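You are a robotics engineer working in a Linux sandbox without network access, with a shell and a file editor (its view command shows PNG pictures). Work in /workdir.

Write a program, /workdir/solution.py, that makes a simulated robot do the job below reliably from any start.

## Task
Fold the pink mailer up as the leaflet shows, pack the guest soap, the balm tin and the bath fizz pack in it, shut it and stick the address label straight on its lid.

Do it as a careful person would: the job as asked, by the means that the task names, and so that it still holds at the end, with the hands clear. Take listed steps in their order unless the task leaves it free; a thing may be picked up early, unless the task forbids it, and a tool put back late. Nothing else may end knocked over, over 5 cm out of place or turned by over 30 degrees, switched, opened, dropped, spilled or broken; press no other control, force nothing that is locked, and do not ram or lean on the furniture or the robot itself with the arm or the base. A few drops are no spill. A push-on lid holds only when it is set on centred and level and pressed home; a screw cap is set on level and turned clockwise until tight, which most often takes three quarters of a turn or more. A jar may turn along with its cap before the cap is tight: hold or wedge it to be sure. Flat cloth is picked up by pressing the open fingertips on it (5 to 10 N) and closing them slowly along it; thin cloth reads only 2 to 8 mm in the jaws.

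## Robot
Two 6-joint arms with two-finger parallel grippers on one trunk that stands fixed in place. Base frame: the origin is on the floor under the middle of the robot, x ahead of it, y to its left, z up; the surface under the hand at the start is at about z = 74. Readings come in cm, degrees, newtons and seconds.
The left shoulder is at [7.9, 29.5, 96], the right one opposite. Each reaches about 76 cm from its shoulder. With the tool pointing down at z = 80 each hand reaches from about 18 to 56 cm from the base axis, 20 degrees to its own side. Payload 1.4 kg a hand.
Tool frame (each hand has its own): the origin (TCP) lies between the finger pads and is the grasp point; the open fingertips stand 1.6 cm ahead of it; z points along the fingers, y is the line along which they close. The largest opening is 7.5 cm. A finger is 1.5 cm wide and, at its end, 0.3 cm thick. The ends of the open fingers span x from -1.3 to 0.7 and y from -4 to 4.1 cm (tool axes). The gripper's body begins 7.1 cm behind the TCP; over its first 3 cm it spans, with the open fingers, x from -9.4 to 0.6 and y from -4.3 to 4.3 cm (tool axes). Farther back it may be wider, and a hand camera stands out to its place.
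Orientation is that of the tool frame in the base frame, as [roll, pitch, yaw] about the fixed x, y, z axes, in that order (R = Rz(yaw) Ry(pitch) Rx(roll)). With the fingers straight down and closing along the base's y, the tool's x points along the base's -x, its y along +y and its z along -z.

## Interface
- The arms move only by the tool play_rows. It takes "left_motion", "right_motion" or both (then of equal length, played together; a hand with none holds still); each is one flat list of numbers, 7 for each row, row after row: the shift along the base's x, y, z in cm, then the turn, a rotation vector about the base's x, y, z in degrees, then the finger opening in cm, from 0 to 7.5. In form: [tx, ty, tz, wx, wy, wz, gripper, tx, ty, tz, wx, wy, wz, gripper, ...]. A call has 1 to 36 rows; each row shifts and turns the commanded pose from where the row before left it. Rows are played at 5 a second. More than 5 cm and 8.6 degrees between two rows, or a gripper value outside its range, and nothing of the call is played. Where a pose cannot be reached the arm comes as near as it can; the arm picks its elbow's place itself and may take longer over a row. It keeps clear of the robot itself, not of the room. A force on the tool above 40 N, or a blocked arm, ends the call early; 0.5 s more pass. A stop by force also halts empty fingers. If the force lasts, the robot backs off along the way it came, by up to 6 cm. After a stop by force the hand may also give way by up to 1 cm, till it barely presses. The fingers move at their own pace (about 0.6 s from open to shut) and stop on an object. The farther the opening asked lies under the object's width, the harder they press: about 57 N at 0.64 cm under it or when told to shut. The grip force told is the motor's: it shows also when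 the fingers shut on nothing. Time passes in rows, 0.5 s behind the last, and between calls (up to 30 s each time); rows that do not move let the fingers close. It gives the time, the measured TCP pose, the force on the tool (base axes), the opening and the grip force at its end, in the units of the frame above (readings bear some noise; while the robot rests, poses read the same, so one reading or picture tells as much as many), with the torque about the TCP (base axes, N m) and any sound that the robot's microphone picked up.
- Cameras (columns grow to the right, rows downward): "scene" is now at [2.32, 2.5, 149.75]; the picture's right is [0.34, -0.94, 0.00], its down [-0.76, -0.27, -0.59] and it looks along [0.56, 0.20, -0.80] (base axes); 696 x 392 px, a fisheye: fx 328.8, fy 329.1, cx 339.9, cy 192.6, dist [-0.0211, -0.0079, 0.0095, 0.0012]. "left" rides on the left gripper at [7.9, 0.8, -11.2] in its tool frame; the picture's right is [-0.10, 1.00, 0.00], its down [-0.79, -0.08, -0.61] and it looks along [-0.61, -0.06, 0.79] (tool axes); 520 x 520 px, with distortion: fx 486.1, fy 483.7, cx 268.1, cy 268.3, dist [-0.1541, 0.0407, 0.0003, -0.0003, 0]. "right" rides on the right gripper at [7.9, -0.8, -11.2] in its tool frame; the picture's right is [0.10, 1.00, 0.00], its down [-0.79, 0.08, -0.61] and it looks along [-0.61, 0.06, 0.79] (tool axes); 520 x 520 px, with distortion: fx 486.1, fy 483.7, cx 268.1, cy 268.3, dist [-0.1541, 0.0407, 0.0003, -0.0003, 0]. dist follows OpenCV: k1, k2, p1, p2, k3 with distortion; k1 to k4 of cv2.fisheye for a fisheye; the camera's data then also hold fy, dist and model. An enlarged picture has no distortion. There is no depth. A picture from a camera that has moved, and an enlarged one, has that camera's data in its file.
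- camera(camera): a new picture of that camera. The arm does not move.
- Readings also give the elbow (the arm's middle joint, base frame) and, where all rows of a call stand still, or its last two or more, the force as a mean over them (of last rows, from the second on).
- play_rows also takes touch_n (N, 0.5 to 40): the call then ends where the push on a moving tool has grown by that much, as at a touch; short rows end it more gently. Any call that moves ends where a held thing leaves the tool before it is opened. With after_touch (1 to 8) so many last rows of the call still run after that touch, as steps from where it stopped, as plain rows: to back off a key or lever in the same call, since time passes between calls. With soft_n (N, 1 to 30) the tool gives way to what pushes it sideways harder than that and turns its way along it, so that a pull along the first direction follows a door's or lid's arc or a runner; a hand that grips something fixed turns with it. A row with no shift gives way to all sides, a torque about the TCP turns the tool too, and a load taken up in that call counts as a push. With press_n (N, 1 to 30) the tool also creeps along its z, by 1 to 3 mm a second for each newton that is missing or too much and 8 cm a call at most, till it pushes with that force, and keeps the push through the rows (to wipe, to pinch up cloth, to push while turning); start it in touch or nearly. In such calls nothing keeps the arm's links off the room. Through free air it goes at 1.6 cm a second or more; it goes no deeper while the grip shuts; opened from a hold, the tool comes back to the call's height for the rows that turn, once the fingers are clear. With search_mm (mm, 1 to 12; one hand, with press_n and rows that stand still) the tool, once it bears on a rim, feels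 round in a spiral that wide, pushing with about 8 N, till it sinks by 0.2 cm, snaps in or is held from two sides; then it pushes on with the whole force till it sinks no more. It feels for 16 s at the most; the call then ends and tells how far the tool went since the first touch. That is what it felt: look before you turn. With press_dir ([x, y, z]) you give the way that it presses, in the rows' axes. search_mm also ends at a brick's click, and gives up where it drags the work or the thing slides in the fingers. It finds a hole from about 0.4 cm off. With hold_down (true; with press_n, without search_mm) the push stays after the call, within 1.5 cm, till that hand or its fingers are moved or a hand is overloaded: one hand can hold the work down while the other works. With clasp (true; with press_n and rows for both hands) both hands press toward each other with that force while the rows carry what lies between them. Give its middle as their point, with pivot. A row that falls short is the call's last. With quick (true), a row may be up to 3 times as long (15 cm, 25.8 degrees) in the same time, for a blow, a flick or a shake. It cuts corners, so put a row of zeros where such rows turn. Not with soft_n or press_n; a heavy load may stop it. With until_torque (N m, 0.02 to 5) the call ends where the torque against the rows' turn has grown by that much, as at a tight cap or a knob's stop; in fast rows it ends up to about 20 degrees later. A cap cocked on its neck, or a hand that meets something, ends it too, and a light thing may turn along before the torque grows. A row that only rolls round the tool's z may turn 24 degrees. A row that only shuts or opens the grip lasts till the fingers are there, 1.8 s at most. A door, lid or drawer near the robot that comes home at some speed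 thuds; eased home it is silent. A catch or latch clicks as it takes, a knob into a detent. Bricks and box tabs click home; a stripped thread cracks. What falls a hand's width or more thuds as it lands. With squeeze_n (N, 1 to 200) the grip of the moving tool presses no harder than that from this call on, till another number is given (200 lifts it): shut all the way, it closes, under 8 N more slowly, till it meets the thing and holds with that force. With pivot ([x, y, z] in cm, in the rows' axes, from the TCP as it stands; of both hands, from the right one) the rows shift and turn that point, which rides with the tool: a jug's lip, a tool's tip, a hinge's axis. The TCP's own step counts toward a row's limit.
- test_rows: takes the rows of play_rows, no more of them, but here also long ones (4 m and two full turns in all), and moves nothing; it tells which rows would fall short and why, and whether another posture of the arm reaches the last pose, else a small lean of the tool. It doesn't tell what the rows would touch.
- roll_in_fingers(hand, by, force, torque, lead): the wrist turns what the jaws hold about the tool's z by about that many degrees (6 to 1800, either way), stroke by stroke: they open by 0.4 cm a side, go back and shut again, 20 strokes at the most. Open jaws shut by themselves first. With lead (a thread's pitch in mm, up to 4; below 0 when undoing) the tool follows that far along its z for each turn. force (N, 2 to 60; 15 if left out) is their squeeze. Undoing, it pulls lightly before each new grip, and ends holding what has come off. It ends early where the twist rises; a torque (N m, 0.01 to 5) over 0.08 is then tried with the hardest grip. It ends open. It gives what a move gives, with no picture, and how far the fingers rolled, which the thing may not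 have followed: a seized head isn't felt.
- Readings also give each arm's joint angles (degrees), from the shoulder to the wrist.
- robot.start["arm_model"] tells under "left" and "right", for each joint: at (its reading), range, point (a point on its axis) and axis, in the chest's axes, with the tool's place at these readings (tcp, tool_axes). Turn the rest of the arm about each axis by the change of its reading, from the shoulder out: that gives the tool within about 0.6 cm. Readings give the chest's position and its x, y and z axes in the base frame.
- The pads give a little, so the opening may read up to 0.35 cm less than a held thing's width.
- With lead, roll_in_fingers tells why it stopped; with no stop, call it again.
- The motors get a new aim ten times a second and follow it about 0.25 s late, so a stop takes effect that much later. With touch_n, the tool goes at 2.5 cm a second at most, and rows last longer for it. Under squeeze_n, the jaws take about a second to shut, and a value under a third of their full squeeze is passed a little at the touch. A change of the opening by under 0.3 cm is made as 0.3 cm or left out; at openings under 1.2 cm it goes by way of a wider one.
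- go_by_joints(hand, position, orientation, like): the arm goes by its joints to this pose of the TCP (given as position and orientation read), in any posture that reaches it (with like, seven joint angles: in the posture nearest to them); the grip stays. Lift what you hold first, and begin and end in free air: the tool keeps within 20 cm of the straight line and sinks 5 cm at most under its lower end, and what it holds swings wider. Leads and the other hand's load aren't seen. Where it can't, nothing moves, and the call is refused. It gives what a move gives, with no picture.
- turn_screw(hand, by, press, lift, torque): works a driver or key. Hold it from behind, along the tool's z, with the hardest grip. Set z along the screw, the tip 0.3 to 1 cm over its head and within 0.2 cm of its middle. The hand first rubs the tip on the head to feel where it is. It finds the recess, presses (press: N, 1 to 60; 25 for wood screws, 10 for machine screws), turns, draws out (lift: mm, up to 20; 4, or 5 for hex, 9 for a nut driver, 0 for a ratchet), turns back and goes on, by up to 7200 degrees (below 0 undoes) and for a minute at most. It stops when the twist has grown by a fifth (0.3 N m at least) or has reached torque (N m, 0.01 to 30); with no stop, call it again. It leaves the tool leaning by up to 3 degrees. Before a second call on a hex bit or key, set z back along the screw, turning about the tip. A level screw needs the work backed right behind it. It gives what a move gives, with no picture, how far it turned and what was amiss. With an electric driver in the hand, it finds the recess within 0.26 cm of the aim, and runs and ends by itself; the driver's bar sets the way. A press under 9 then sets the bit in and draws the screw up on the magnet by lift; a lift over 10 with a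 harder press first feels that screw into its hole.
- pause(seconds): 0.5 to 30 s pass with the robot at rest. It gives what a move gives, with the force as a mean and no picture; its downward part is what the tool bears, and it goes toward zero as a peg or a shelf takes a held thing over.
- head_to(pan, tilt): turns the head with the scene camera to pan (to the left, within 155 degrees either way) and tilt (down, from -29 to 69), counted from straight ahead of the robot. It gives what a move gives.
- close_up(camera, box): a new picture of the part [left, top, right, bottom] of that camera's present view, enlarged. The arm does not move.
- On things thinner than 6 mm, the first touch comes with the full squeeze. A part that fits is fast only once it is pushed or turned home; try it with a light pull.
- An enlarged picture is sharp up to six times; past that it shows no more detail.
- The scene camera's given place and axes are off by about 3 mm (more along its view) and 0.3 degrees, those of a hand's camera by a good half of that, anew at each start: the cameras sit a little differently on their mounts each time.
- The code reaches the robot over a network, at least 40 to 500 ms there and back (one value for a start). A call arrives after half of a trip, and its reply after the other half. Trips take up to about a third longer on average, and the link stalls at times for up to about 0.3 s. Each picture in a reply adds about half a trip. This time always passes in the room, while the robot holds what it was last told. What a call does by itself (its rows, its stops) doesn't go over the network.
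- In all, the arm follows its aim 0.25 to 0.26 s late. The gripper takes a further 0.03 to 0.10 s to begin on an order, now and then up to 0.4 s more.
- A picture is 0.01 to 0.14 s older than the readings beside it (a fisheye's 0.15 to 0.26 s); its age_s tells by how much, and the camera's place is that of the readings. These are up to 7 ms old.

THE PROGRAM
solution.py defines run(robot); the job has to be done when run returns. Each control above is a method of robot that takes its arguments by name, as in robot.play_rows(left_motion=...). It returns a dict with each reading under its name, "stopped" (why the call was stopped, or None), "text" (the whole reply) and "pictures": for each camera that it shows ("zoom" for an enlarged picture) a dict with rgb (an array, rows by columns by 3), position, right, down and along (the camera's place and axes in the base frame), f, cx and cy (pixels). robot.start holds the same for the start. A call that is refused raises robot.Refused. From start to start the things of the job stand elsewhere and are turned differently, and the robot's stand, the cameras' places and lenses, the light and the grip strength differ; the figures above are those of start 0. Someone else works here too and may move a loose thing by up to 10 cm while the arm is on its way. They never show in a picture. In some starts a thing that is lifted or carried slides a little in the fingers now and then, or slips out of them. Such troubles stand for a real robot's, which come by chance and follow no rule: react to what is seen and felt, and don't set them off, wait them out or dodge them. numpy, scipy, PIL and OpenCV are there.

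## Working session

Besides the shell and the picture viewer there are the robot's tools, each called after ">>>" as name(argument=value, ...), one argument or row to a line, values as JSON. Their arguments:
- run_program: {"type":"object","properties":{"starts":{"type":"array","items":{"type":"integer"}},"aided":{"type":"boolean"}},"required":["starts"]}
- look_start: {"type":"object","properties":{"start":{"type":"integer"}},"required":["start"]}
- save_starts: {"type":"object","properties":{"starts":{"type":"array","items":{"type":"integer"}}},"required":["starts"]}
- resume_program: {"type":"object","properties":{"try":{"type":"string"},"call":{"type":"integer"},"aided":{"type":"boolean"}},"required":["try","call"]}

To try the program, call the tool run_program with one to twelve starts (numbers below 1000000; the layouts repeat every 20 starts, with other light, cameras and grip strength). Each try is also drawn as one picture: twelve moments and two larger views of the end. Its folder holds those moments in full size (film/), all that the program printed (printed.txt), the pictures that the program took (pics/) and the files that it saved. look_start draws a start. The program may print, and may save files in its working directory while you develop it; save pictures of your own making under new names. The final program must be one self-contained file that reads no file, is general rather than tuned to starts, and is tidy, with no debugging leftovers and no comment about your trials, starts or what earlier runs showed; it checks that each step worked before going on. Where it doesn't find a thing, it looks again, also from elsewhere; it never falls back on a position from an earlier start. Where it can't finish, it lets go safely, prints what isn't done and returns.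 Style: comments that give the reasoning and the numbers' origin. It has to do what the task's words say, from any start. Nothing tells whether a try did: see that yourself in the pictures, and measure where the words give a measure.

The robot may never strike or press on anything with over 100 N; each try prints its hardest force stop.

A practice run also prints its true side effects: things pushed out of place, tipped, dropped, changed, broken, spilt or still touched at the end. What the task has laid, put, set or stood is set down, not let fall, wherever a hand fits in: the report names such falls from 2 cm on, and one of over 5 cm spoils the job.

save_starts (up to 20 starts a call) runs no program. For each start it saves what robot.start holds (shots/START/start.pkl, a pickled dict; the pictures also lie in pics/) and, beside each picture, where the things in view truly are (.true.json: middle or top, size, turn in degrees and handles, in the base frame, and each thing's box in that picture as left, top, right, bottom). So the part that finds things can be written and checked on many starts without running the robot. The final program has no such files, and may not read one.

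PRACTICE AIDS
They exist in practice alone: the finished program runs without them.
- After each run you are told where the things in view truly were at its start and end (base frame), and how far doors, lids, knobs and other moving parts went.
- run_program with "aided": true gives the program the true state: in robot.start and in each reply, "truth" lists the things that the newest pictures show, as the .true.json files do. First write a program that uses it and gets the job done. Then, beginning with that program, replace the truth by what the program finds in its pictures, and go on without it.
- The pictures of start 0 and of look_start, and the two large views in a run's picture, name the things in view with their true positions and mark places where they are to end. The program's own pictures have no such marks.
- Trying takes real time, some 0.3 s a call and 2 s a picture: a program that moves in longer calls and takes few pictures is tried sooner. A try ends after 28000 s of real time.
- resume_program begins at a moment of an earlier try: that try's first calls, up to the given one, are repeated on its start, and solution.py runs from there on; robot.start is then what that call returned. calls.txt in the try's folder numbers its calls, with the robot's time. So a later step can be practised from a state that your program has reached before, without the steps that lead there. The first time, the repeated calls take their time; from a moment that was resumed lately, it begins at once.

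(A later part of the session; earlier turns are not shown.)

```bash
cd /workdir && ls && wc -l dev/*.py
```

```text
B
D
L
S
build.sh
dev
dev_bak_095
dry.py
ed.py
mont.py
opt.py
pics
runs
shots
solution.py
start0
  121 dev/a_kin.py
   72 dev/b_model.py
   53 dev/b_shape.py
   95 dev/c_see.py
  348 dev/d_move.py
  389 dev/e_job.py
   26 dev/exp.py
  212 dev/f_plan.py
   17 dev/kin0.py
   20 dev/lib.py
   48 dev/t1.py
    9 dev/t10.py
   26 dev/t2.py
   16 dev/t3.py
   30 dev/t4.py
   11 dev/t5.py
    6 dev/t6.py
   15 dev/t7.py
   19 dev/t8.py
   17 dev/t9.py
   35 dev/x1.py
  121 dev/z_dev.py
 1706 total
```

```bash
cd /workdir && cat dev/e_job.py
```

```text
PAD = np.array([-0.5, 0, 0.3])
CREASE = 1.35
GIFTS = {"guest soap": (4.0, 6.2, 2.2), "bath fizz pack": (7.8, 3.8, 2.4), "balm tin": (4.7, 4.7, 2.1)}
BERTHS = {"guest soap": (2.9, -2.2, 0.9, 42), "bath fizz pack": (0.3, 3.6, 0.7, 34), "balm tin": (-2.0, -2.2, 0, 28)}
LID_TOP = 5.4


def cosd(deg):
    return np.cos(np.radians(deg))


def sind(deg):
    return np.sin(np.radians(deg))


def jaws(camera, lean=0, roll=0):
    """Tool axes: from fingers straight down with the camera toward that heading, the hand leans to the camera's side
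    (the pads keep their planes) and rolls to the left of it (one fingertip rises over the other)."""
    return rot(Z, camera) @ rot(X, -roll) @ rot(Y, lean) @ np.diag([1., -1, -1])


def fingertip(R, toward, width):
    """The lowest corner of the fingertip that lies toward a direction, on its pad."""
    return np.array([-np.clip(4 * R[2, 0], -0.6, 0.6), np.sign(R[:, 1] @ toward) * width / 2, 1.6])


def apart(A, B):
    """How far two places differ: cm of shift, with three degrees of turn counted as one."""
    return np.linalg.norm(between(A, B) / (1, 1, 1, 3, 3, 3))


def raised(T, by):
    return pose(p=by * Z) @ T


class Steps(Rig):
    def __init__(self, robot):
        super().__init__(robot)
        self.angles = dict.fromkeys(PANELS, 0.0)

    def at(self, p, R, point=TIP):
        return self.box @ tool(p, R, point)

    def land(self, hand, T, width, push):
        """Set the fingertips down at T. The last 6 mm are made by the push alone, so that it comes out right wherever they touch."""
        rise = jacobian(hand, ik(hand, T)[0], TIP + push.force[3:])[2]
        hover = Push(0.006 / (rise @ np.radians(rise / STIFFNESS)) * Z, TIP + push.force[3:])
        self.go(hand, TRAVEL, (raised(T, 7), width), BRISK, (raised(T, 0.7), hover), SLOW, T, width, Push(), push)

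    def hold(self, hand, u, v, R, force=20, width=OPEN):
        point = fingertip(R, X, 0)
        self.land(hand, self.at((u, v, CARD), R, point), width, Push(-force * Z, point))

    def let_go(self, hand, *path):
        """Take the push off where the hand really is, so that it does not flick the card, and leave."""
        now = self.arm[hand].now
        self.go(hand, (raised(now, 0.3), Push()), BRISK, raised(now, 2), *path)

    def follow(self, hand, path, stride=1.5, limit=5.0):
        """Push along a path of (pose, opening, push). The wrist yields by about 1 cm for each newton, so the hand goes
        by strides from where it has really got to, and adds force while it lags. Gives the index that it has reached."""
        arm = self.arm[hand]
        spots = np.array([apply(T, push.point) for T, _, push in path])
        run = np.r_[0, np.cumsum(np.linalg.norm(np.diff(spots, axis=0), axis=1))]
        reached, aimed, extra, last = 0, 0, 0.0, len(path) - 1
        for _ in range(5 + int(1.6 * run[-1] / stride)):
            T, width, push = path[aimed]
            along = unit(push.force[:3])
            self.go(hand, (T, width, Push(push.force[:3] + extra * along, push.point)), speed=8, rest=0)
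            tip = apply(arm.now, push.point)
            reached = np.linalg.norm(spots - tip, axis=1).argmin()
            lag = (spots[aimed] - tip) @ along
            if aimed == last and (lag < 0.4 or extra > 2):
                return last
            extra = np.clip(extra + lag, -0.8 * np.linalg.norm(push.force[:3]), limit)
            aimed = max(aimed, min(last, np.searchsorted(run, run[reached] + stride)))
        return reached

    def drag(self, goal):
        hand = "left" if self.box[1, 3] + goal[1, 3] > -6 else "right"
        arm = self.arm[hand]
        self.park(OTHER[hand])
        self.hold(hand, 0, 0, jaws(SIDE[hand] * 100, 15), 8, 5.5)
        grip = inv(arm.now) @ self.box
        for _ in range(3):
            box = arm.now @ grip
            self.go(hand, STEADY, goal @ inv(level(*box[:2, 3], self.table, yaw_of(box))) @ arm.goal)
        self.box = goal
        self.let_go(hand, raised(arm.now, 8))
        self.park(hand)
        self.look()

    def flick(self, hand, spot, out, R, turns):
        """Crease a flat flap: a fingertip on the table is drawn against the cut edge and takes it up by friction.
        turns gives the angles to reach; its last panel bears the spot."""
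        point, panel = fingertip(R, out, 4.2), list(turns)[-1]

        def step(share):
            F = panel_poses({name: share * angle for name, angle in turns.items()})[panel]
            return self.at(apply(F, (*spot, -CARD / 2) - 0.2 * out), R, point), Push((self.box @ F)[:3, :3] @ (share * Z - 5 * out), point)

        T, push = step(0)
        wide = fingertip(R, out, 6.6)
        self.land(hand, self.at((*spot, 0) + out, R, wide), 6.6, Push(-4.5 * Z, wide))
        self.go(hand, (T, 4.2, Push(push.force[:3] - 4.5 * Z, point)), 4.2, rest=0)
        self.go(hand, Pace(4), push, *map(step, np.linspace(0.12, 1, 8)), rest=2)
        self.go(hand, STEADY, (raised(step(0.85)[0], 1.5), Push()), rest=0)

    def sweep(self, hand, hinge, out, span, attitude, end):
        """Fold a raised flap right over: the outer finger's pad raises it by its edge, then the fingertip presses it down.
        attitude gives the tool's axes and the opening for each angle of the flap."""
        def spoke(angle):
            return out * cosd(angle) + Z * sind(angle)

        def step(angle):
            R, width = attitude(angle)
            point, length, slope = fingertip(R, out, width), 5.35, 90 - np.degrees(np.arcsin(abs(R[2, 1])))
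            overlap, square = np.interp(angle, (20, 45, 90), (1.3, 2.2, 1.6)), max(angle, min(80, slope + 10))
            tip = length * spoke(angle) - overlap * spoke(max(angle, slope)) + CARD * angle / 180 * Z
            lever = np.interp(angle, (slope - 10, slope + 10), (length, length - overlap)) * cosd(square - angle)
            return self.at(hinge + tip, R, point), width, Push(self.box[:3, :3] @ spoke(square + 90) * CREASE * span / lever, point)

        path = [step(angle) for angle in np.arange(22, end + 1, 2.0)]
        self.follow(hand, path)
        self.let_go(hand, raised(path[-1][0], 8))

    def fold_back_ear(self, hand):
        s, other, ear = SIDE[hand], OTHER[hand], hand + " back ear"
        R = jaws(180, 4, -8 * s)
        point = fingertip(R, s * Y, 2.6)
        self.hold(other, 2.8, -7 * s, jaws(-90 * s, 36), 20, 0)
        if self.angles[ear] < 20:
            self.flick(hand, (8, s * 13.8), s * Y, R, {ear: 70})
        self.go(hand, TRAVEL, (self.at((8, s * 14.7, 7.3), R, point), 2.6), STEADY, self.at((8, s * 14.7, 0.8), R, point), rest=0)
        self.sweep(hand, (8.0, s * 8.48, 0), s * Y, 4.85, lambda angle: (R, 2.6), 170)
        self.angles[ear] = 92
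        self.let_go(other, self.at((1.5, -9 * s, 9), jaws(-100 * s, 25)))
        self.park(*HANDS)
        self.look(ear)

    def stroke(self, hand, place, stay=False):
        """The hand takes its upright back ear and turns the back wall up with it, as far as the hand can lean."""
        start, wall, ear, arm = self.box, self.angles["back"], hand + " back ear", self.arm[hand]

        def ear_pose(box, angle):
            return box @ panel_poses({"back": angle, ear: 90})[ear]

        def grasp(lean):
            return self.at(apply(ear_pose(np.eye(4), wall), (min(8.7, 7.4 + wall / 25), 12.4 * SIDE[hand], 0)), jaws(180, lean), PAD)

        def carried(angle, height):
            gained = 21 * (cosd(wall) - cosd(angle)) / max(1, place[0, 3] - start[0, 3])
            return raised(ear_pose(blend(start, place, np.clip(gained, 0, 1)), angle) @ grip, height)

        lean = max(-12, wall - 48) if stay else -12
        while ik(hand, grasp(lean))[1] < 5 and lean < 15:
            lean += 2
        self.go(hand, TRAVEL, (raised(grasp(lean + 12), 4.5), 3.5), STEADY, raised(grasp(lean + 8), 2), grasp(lean), rest=2)
        self.go(hand, 0, 0)
        grip = inv(ear_pose(start, wall)) @ arm.now
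        top = min(wall + 50 - lean, 88)
        self.go(hand, STEADY, *(carried(angle, 1.0) for angle in np.linspace(wall + 5, top, 6)))
        if stay:
            self.box, self.angles["back"] = place, 87
            self.go(hand, STEADY, raised(ear_pose(place, 90) @ grip, 0.5), (ear_pose(place, 93) @ grip, Push(-12 * Z, PAD)), (ear_pose(place, 87) @ grip, Push(-8 * Z, PAD)))
        else:
            self.angles["back"] = rest = 0.54 * top - 9
            self.go(hand, STEADY, *(carried(angle, 0.5) for angle in np.linspace(top, rest, 4)))
            self.box = arm.goal @ inv(ear_pose(pose(p=0.5 * Z), rest) @ grip)
            self.go(hand, 3.5, raised(arm.goal, 3))
        self.look("back")

    def fold_front(self, hand):
        s, other = SIDE[hand], OTHER[hand]
        leaning, hinge = jaws(-120 * s, 40, 15 * s), np.array([-5.65, 3.7 * s, 0])

        def attitude(angle):
            lean, roll, width = (np.interp(angle, (55, 135), ends) for ends in ((14, 34), (29, 22), (5, 2)))
            return jaws(87 * s, lean, roll * s), width

        def on_lid(change):
            lid = panel_poses({"back": self.angles["back"] + change})["lid"]
            return self.at(apply(lid, (14.5, -2 * s, CARD / 2)), leaning, fingertip(leaning, X, 0))

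        def under(u, z):
            R, width = attitude(0)
            return self.at((u, hinge[1], z), R, fingertip(R, -X, width)), width

        self.go(other, TRAVEL, (raised(on_lid(20), 5), 0), BRISK, on_lid(10), SLOW, on_lid(-13))
        self.go(hand, TRAVEL, self.at((-11, 15 * s, 9), jaws(90 * s, 25, 8 * s)), under(-11.5, 6), STEADY, under(-11.5, 3), under(-9.4, 0.8))
        self.go(other, SLOW, on_lid(5), rest=0)
        self.hold(other, 2.2, -0.3 * s, leaning, 24, 0)
        self.sweep(hand, hinge, -X, 17.2, attitude, 176)
        self.angles.update({"front": 90, "left front ear": -36, "right front ear": -36})
        self.park(hand)
        self.let_go(other, raised(self.arm[other].now, 9))
        self.park(other)
        self.look("front", "left front ear", "right front ear", "back")

    def fold_front_ear(self, hand):
        s, other = SIDE[hand], OTHER[hand]
        hinge, first, last = np.array([-5.65, s * 8.48, 1.8]), pose(jaws(115 * s, 20, -8 * s)), pose(jaws(100 * s, 45, -6 * s))

        def step(angle):
            spoke, across = np.array([sind(angle), s * cosd(angle), 0]), np.array([cosd(angle), -s * sind(angle), 0])
            R = blend(first, last, np.clip(angle / 160, 0, 1))[:3, :3]
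            return self.at(hinge + 3.4 * spoke - 0.7 * across, R), 0, Push(self.box[:3, :3] @ across * CREASE * 4.85 / 3.4)

        self.hold(other, -4.4, -4.3 * s, jaws(-100 * s, 30, -2 * s), 18, 0)
        start = self.angles[hand + " front ear"] - 25
        self.go(hand, TRAVEL, (raised(step(start)[0], 6), 0), STEADY, *(step(angle)[0] for angle in np.linspace(start, 40, 6)), rest=0)
        self.follow(hand, [step(angle) for angle in np.arange(40, 180, 3.0)], stride=2.5)
        self.angles[hand + " front ear"] = 92
        self.go(hand, (step(170)[0], Push()), *(step(angle)[0] for angle in (140, 110, 70)), BRISK, raised(step(70)[0], 7))
        self.let_go(other, raised(self.arm[other].now, 9))
        self.park(*HANDS)
        self.look(hand + " front ear")

    def stand_front(self, hand):
        s = SIDE[hand]
        R = jaws(150 * s, 25)
        self.go(hand, TRAVEL, (self.at((-9, 6 * s, 10), R), 0), BRISK, self.at((-9.3, 6 * s, 4.2), R), STEADY,
                (self.at((-6.2, 6 * s, 4.2), R), Push(3 * self.box[:3, 0])), 0, (self.at((-8, 6 * s, 4.5), R), Push()), BRISK, self.at((-8, 10 * s, 10), R))
        self.angles["front"] = 85

    def hold_wall(self, hand, u=0, z=2.8, lean=38):
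        T = self.at((float(u), SIDE[hand] * 8.48, float(z)), jaws(180, float(lean)), PAD)
        self.go(hand, TRAVEL, (raised(T, 6), 3.4), BRISK, T, 0, 0)
        self.go(hand, Push(-12 * Z, PAD))
        self.look()

    def leave(self, hand):
        self.go(hand, (self.arm[hand].now, Push()), 4, 4, BRISK, raised(self.arm[hand].now, 6))

    def roll_side(self, hand):
        s, other = SIDE[hand], OTHER[hand]
        arm, holder = self.arm[hand], self.arm[other]
        held, before = holder.goal, holder.now

        def step(out, z, roll, width, inward=0, up=0):
            R = jaws(180, 35, -s * roll)
            point = fingertip(R, -s * Y, width)
            return self.at((-0.3, s * out, z), R, point), width, Push(self.box[:3, :3] @ (0, -s * inward, up), point)

        self.go(hand, TRAVEL, step(21.5, 8, 15, 0), BRISK, step(22, 2.5, 25, 0))
        self.go(other, self.box @ about((0, -9 * s, 0), X, 8 * s) @ inv(self.box) @ held)
        self.go(hand, step(20.5, 1.7, 28, 0), step(18.3, 1.7, 28, 0))
        self.move({other: [held], hand: [step(18, 1.7, 28, 0, 1.5, 0.5)]})
        self.box = pose(p=(holder.now - before)[:3, 3] * (1, 1, 0)) @ self.box
        marks = np.array([(17.6, 1.9, 28, 0, 1, 1.2), (15.5, 4.2, 28, 0, 1.3, 1.1), (12.5, 6.8, 25, 2, 1.4, 0.4), (9.6, 7.8, 22, 4, 2.5, -0.3), (7.2, 8, 20, 5, 3, -1.5),
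                          (5.4, 7.2, 18, 5.2, 2.2, -2.6), (4.7, 5.7, 15, 5, 1.2, -3.4), (4.7, 4, 12, 4.5, 0.3, -4.5), (5.4, 2.4, 7, 3.7, 0, -6), (6.2, 1.1, 1, 2.9, -0.5, -7)])
        self.follow(hand, [step(*(a + t * (b - a))) for a, b in zip(marks, marks[1:]) for t in np.linspace(0.125, 1, 8)], stride=2.5, limit=2)
        self.go(hand, step(7, 1, 0, 2), SLOW, step(8.5, 1, 0, 0), 0, 0)
        R = jaws(180, 35)
        point = fingertip(R, X, 0)
        ridge = self.at((0, apply(inv(self.box) @ arm.now, TIP)[1], 5.55), R, point)
        self.go(hand, 2.5, 2.5, BRISK, raised(ridge, 1.5), 0, 0, SLOW, ridge, Push(-5 * Z, point), Push(-12 * Z, point))
        self.let_go(hand)
        self.angles.update({hand + " outer": 90, hand + " top": 82, hand + " inner": 97})
        self.look()

    def shift(self, hand, place):
        """The hand that holds a wall sets the box elsewhere."""
        arm = self.arm[hand]
        if apart(self.box, place) > 1.5:
            T = place @ inv(self.box) @ arm.goal
            self.go(hand, (raised(arm.goal, 0.5), Push()), BRISK, raised(T, 0.5), STEADY, T, Push(-12 * Z, PAD))
            self.box = place
            self.look()

    def gift_grip(self, name, place, turn=0, roll=0, lean=0):
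        _, _, ahead, usual = BERTHS[name]
        R = jaws(180, usual + lean, roll)
        return place @ pose(rot(Z, turn)) @ tool((-ahead, 0, 0.55 + 3 * sind(abs(roll))), R, fingertip(R, X, 0))

    def take_gift(self, name, attitude):
        arm, gift = self.arm["left"], self.places[name]
        T = self.gift_grip(name, gift, *attitude)
        self.go("left", TRAVEL, (raised(T, 7), OPEN), BRISK, raised(T, 3.2), rest=2)
        gift = self.confirm(name)
        T = self.gift_grip(name, gift, *attitude)
        body = self.things.pop(name)
        self.go("left", STEADY, raised(T, 2.5), T, rest=2)
        self.go("left", 0, 0, 0, squeeze_n=12)
        arm.carried = [apply(inv(T), body)]
        self.go("left", STEADY, raised(T, 2), BRISK, raised(T, 7), rest=0)

    def lay_gift(self, name):
        arm, width = self.arm["left"], GIFTS[name][1] + 0.5
        T = self.gift_grip(name, self.box @ pose(p=(*BERTHS[name][:2], CARD)))
        self.go("left", Pace(15, swing=True), raised(T, 7), STEADY, raised(T, 1), SLOW, (T, Push(-Z)), rest=2)
        arm.carried = ()
        self.go("left", (arm.now, Push()), width, width, STEADY, raised(arm.now, 3), BRISK, raised(arm.now, 8), squeeze_n=200)

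    def double_over(self, hand, flap, spot, out, upright, force, reach, bends, end):
        """Fold a flap of the upright lid toward it. A push would bend the lid instead, so the crease is begun by
        a twist; then one fingertip takes the flap on round while the other finger comes behind the lid."""
        axis, force = np.cross(out, -X), self.box[:3, :3] @ force

        def step(finger, angle, turn, width, share=0, radius=reach, bend=0):
            point = fingertip(upright, finger, width)
            tip = apply(panel_poses(self.angles)["lid"], spot) - bend * X + radius * rot(axis, angle) @ out
            return self.at(tip, rot(axis, turn) @ upright, point), width, Push(share * force, point)

        def poke(angle):
            turn, width, share, bend = (np.interp(angle, (60, 80, 100, 120, 160), marks) for marks in
                                        ((6, 0, 0, 0, 0), (2.1, 2, 1.6, 0.7, -0.9), (0.1, 0.3, 0.6, 1, 1), bends))
            return step(-X, angle, turn, reach + width, share, bend=bend)

        start = self.angles[flap]
        if start < 45:
            self.go(hand, TRAVEL, step(X, start - 12, 24, 4, 0, 7.5), STEADY, step(X, start - 35, 10 + start, 4, 0, 3.4), step(X, start, 10 + start, 0, 0, 2.8), 0, 0,
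                    *(step(X, angle, angle, 0, 1.2 * out[2], 2.8) for angle in np.linspace(start + 15, 78, 4)), step(X, 80, 78, 3, 0.8, 3), 3, rest=0)
            self.follow(hand, [step(X, angle, 78, 3, 1, 3) for angle in range(90, 111, 4)], limit=2.5)
            self.go(hand, *[3] * 12, step(X, 70, 70, 3, 0, 3), step(X, 50, 60, 3, 0, 7), BRISK, step(-X, 40, 20, 6, 0, 7))
            self.angles[flap] = 60
            self.look(flap)
        else:
            self.go(hand, TRAVEL, step(-X, 40, 20, 6, 0, 7), rest=0)
        self.go(hand, step(-X, 48, 12, 6))
        self.follow(hand, [poke(angle) for angle in range(65, end, 3)], stride=1.5, limit=2)
        self.angles[flap] = end
        return step

    def fold_wing(self, hand):
        s, wing = SIDE[hand], hand + " wing"
        step = self.double_over(hand, wing, (17.2, s * 7.7, 0), s * Y, jaws(s * 90, 58), (0.5, -3.1 * s, 0), 2.9, (0, 0.4, 0.4, -0.2, 0), 143)
        self.go(hand, SLOW, step(-X, 147, 0, 2.83, 0, 4.9), rest=20)
        self.go(hand, step(-X, 125, 0, OPEN, 0, 7.3), OPEN, BRISK, step(-X, 55, 0, OPEN, 0, 7.3))
        self.angles[wing] = 86
        self.look(wing)

    def fold_tuck(self):
        self.double_over("left", "tuck", (21.96, 0, 0), Z, jaws(90, 48), (1.3, 0, -4), 3.6, (0.1, 0.9, 0.5, -0.5, -0.5), 127)
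        self.look("tuck")

    def close(self):
        upright = jaws(90, 48)

        def step(lid, lean, width, force):
            R = rot(-Y, lean) @ upright
            point = fingertip(upright, X, width)
            return self.at(apply(panel_poses({"back": 90, "lid": lid})["lid"], (19.96, 0, -CARD / 2)), R, point), width, Push(-force * Z, point)

        self.go("left", SLOW, step(2, 0, 2.9, 1.5), STEADY, *(step(lid, lid, 2.9, 1.8 + lid / 70) for lid in range(10, 61, 10)),
                SLOW, step(66, 61, 3.1, 2.6), step(71, 58, 3.4, 2.6))
        self.angles.update(lid=90, tuck=89)
        self.go("left", SLOW, step(73, 42, 4.2, 2.6), step(75, 22, 4.6, 3), step(90, 15, 4.6, 4), step(90, 15, 4.6, 12), rest=5)
        self.let_go("left", raised(self.arm["left"].now, 12))
        self.park("left")
        self.look("lid", "tuck")

    def label_grip(self, label, side, turn, pitch):
        return label @ tool((-3, 0, 0), rot(Y, pitch) @ rot(Z, turn) @ np.c_[side * Y, side * Z, X])

    def take_label(self, attitude):
        def held(u, z):
            return self.label_grip(self.places["address label"] @ pose(p=(u, 0, z)), *attitude)

        self.go("right", TRAVEL, (held(-5, 2), 3.4))
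        self.confirm("address label")
        self.go("right", STEADY, held(-2, 0), SLOW, held(0, 0), rest=2)
        self.go("right", (held(0, 0.3), 1), 0, 0, 0, SLOW, held(0, 2), held(0.7, 4), held(0.7, 7), BRISK, held(0, 11))

    def stick_label(self, attitude):
        spot, arm, R = self.box @ pose(p=(0, -1.8, LID_TOP)), self.arm["right"], jaws(100, 45)
        point = fingertip(R, X, 0)

        def held(rise, z=0):
            return self.label_grip(spot @ pose(p=(7.5 - 7.5 * cosd(rise), 0, 7.5 * sind(rise) + z)), *attitude)

        def press(u):
            self.land("left", spot @ tool((u, 0, 0), R, point), 2, Push(-7 * Z, point))

        pitch = attitude[-1]
        self.go("right", Pace(15, swing=True), held(pitch, 6), STEADY, held(pitch, 1.5))
        self.look()
        self.go("right", SLOW, *map(held, np.linspace(pitch, 5, 4)))
        press(2.5)
        self.go("right", SLOW, (held(5, 0.3), 1.4), 1.4, pose(p=-3.7 * spot[:3, 0]) @ held(5, 0.3), rest=0)
        self.go("right", BRISK, raised(arm.goal, 3), rest=0)
        self.park("right")
        self.let_go("left")
        press(-2.2)
        self.let_go("left", raised(self.arm["left"].now, 8))
        self.park("left")
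        self.look()
```

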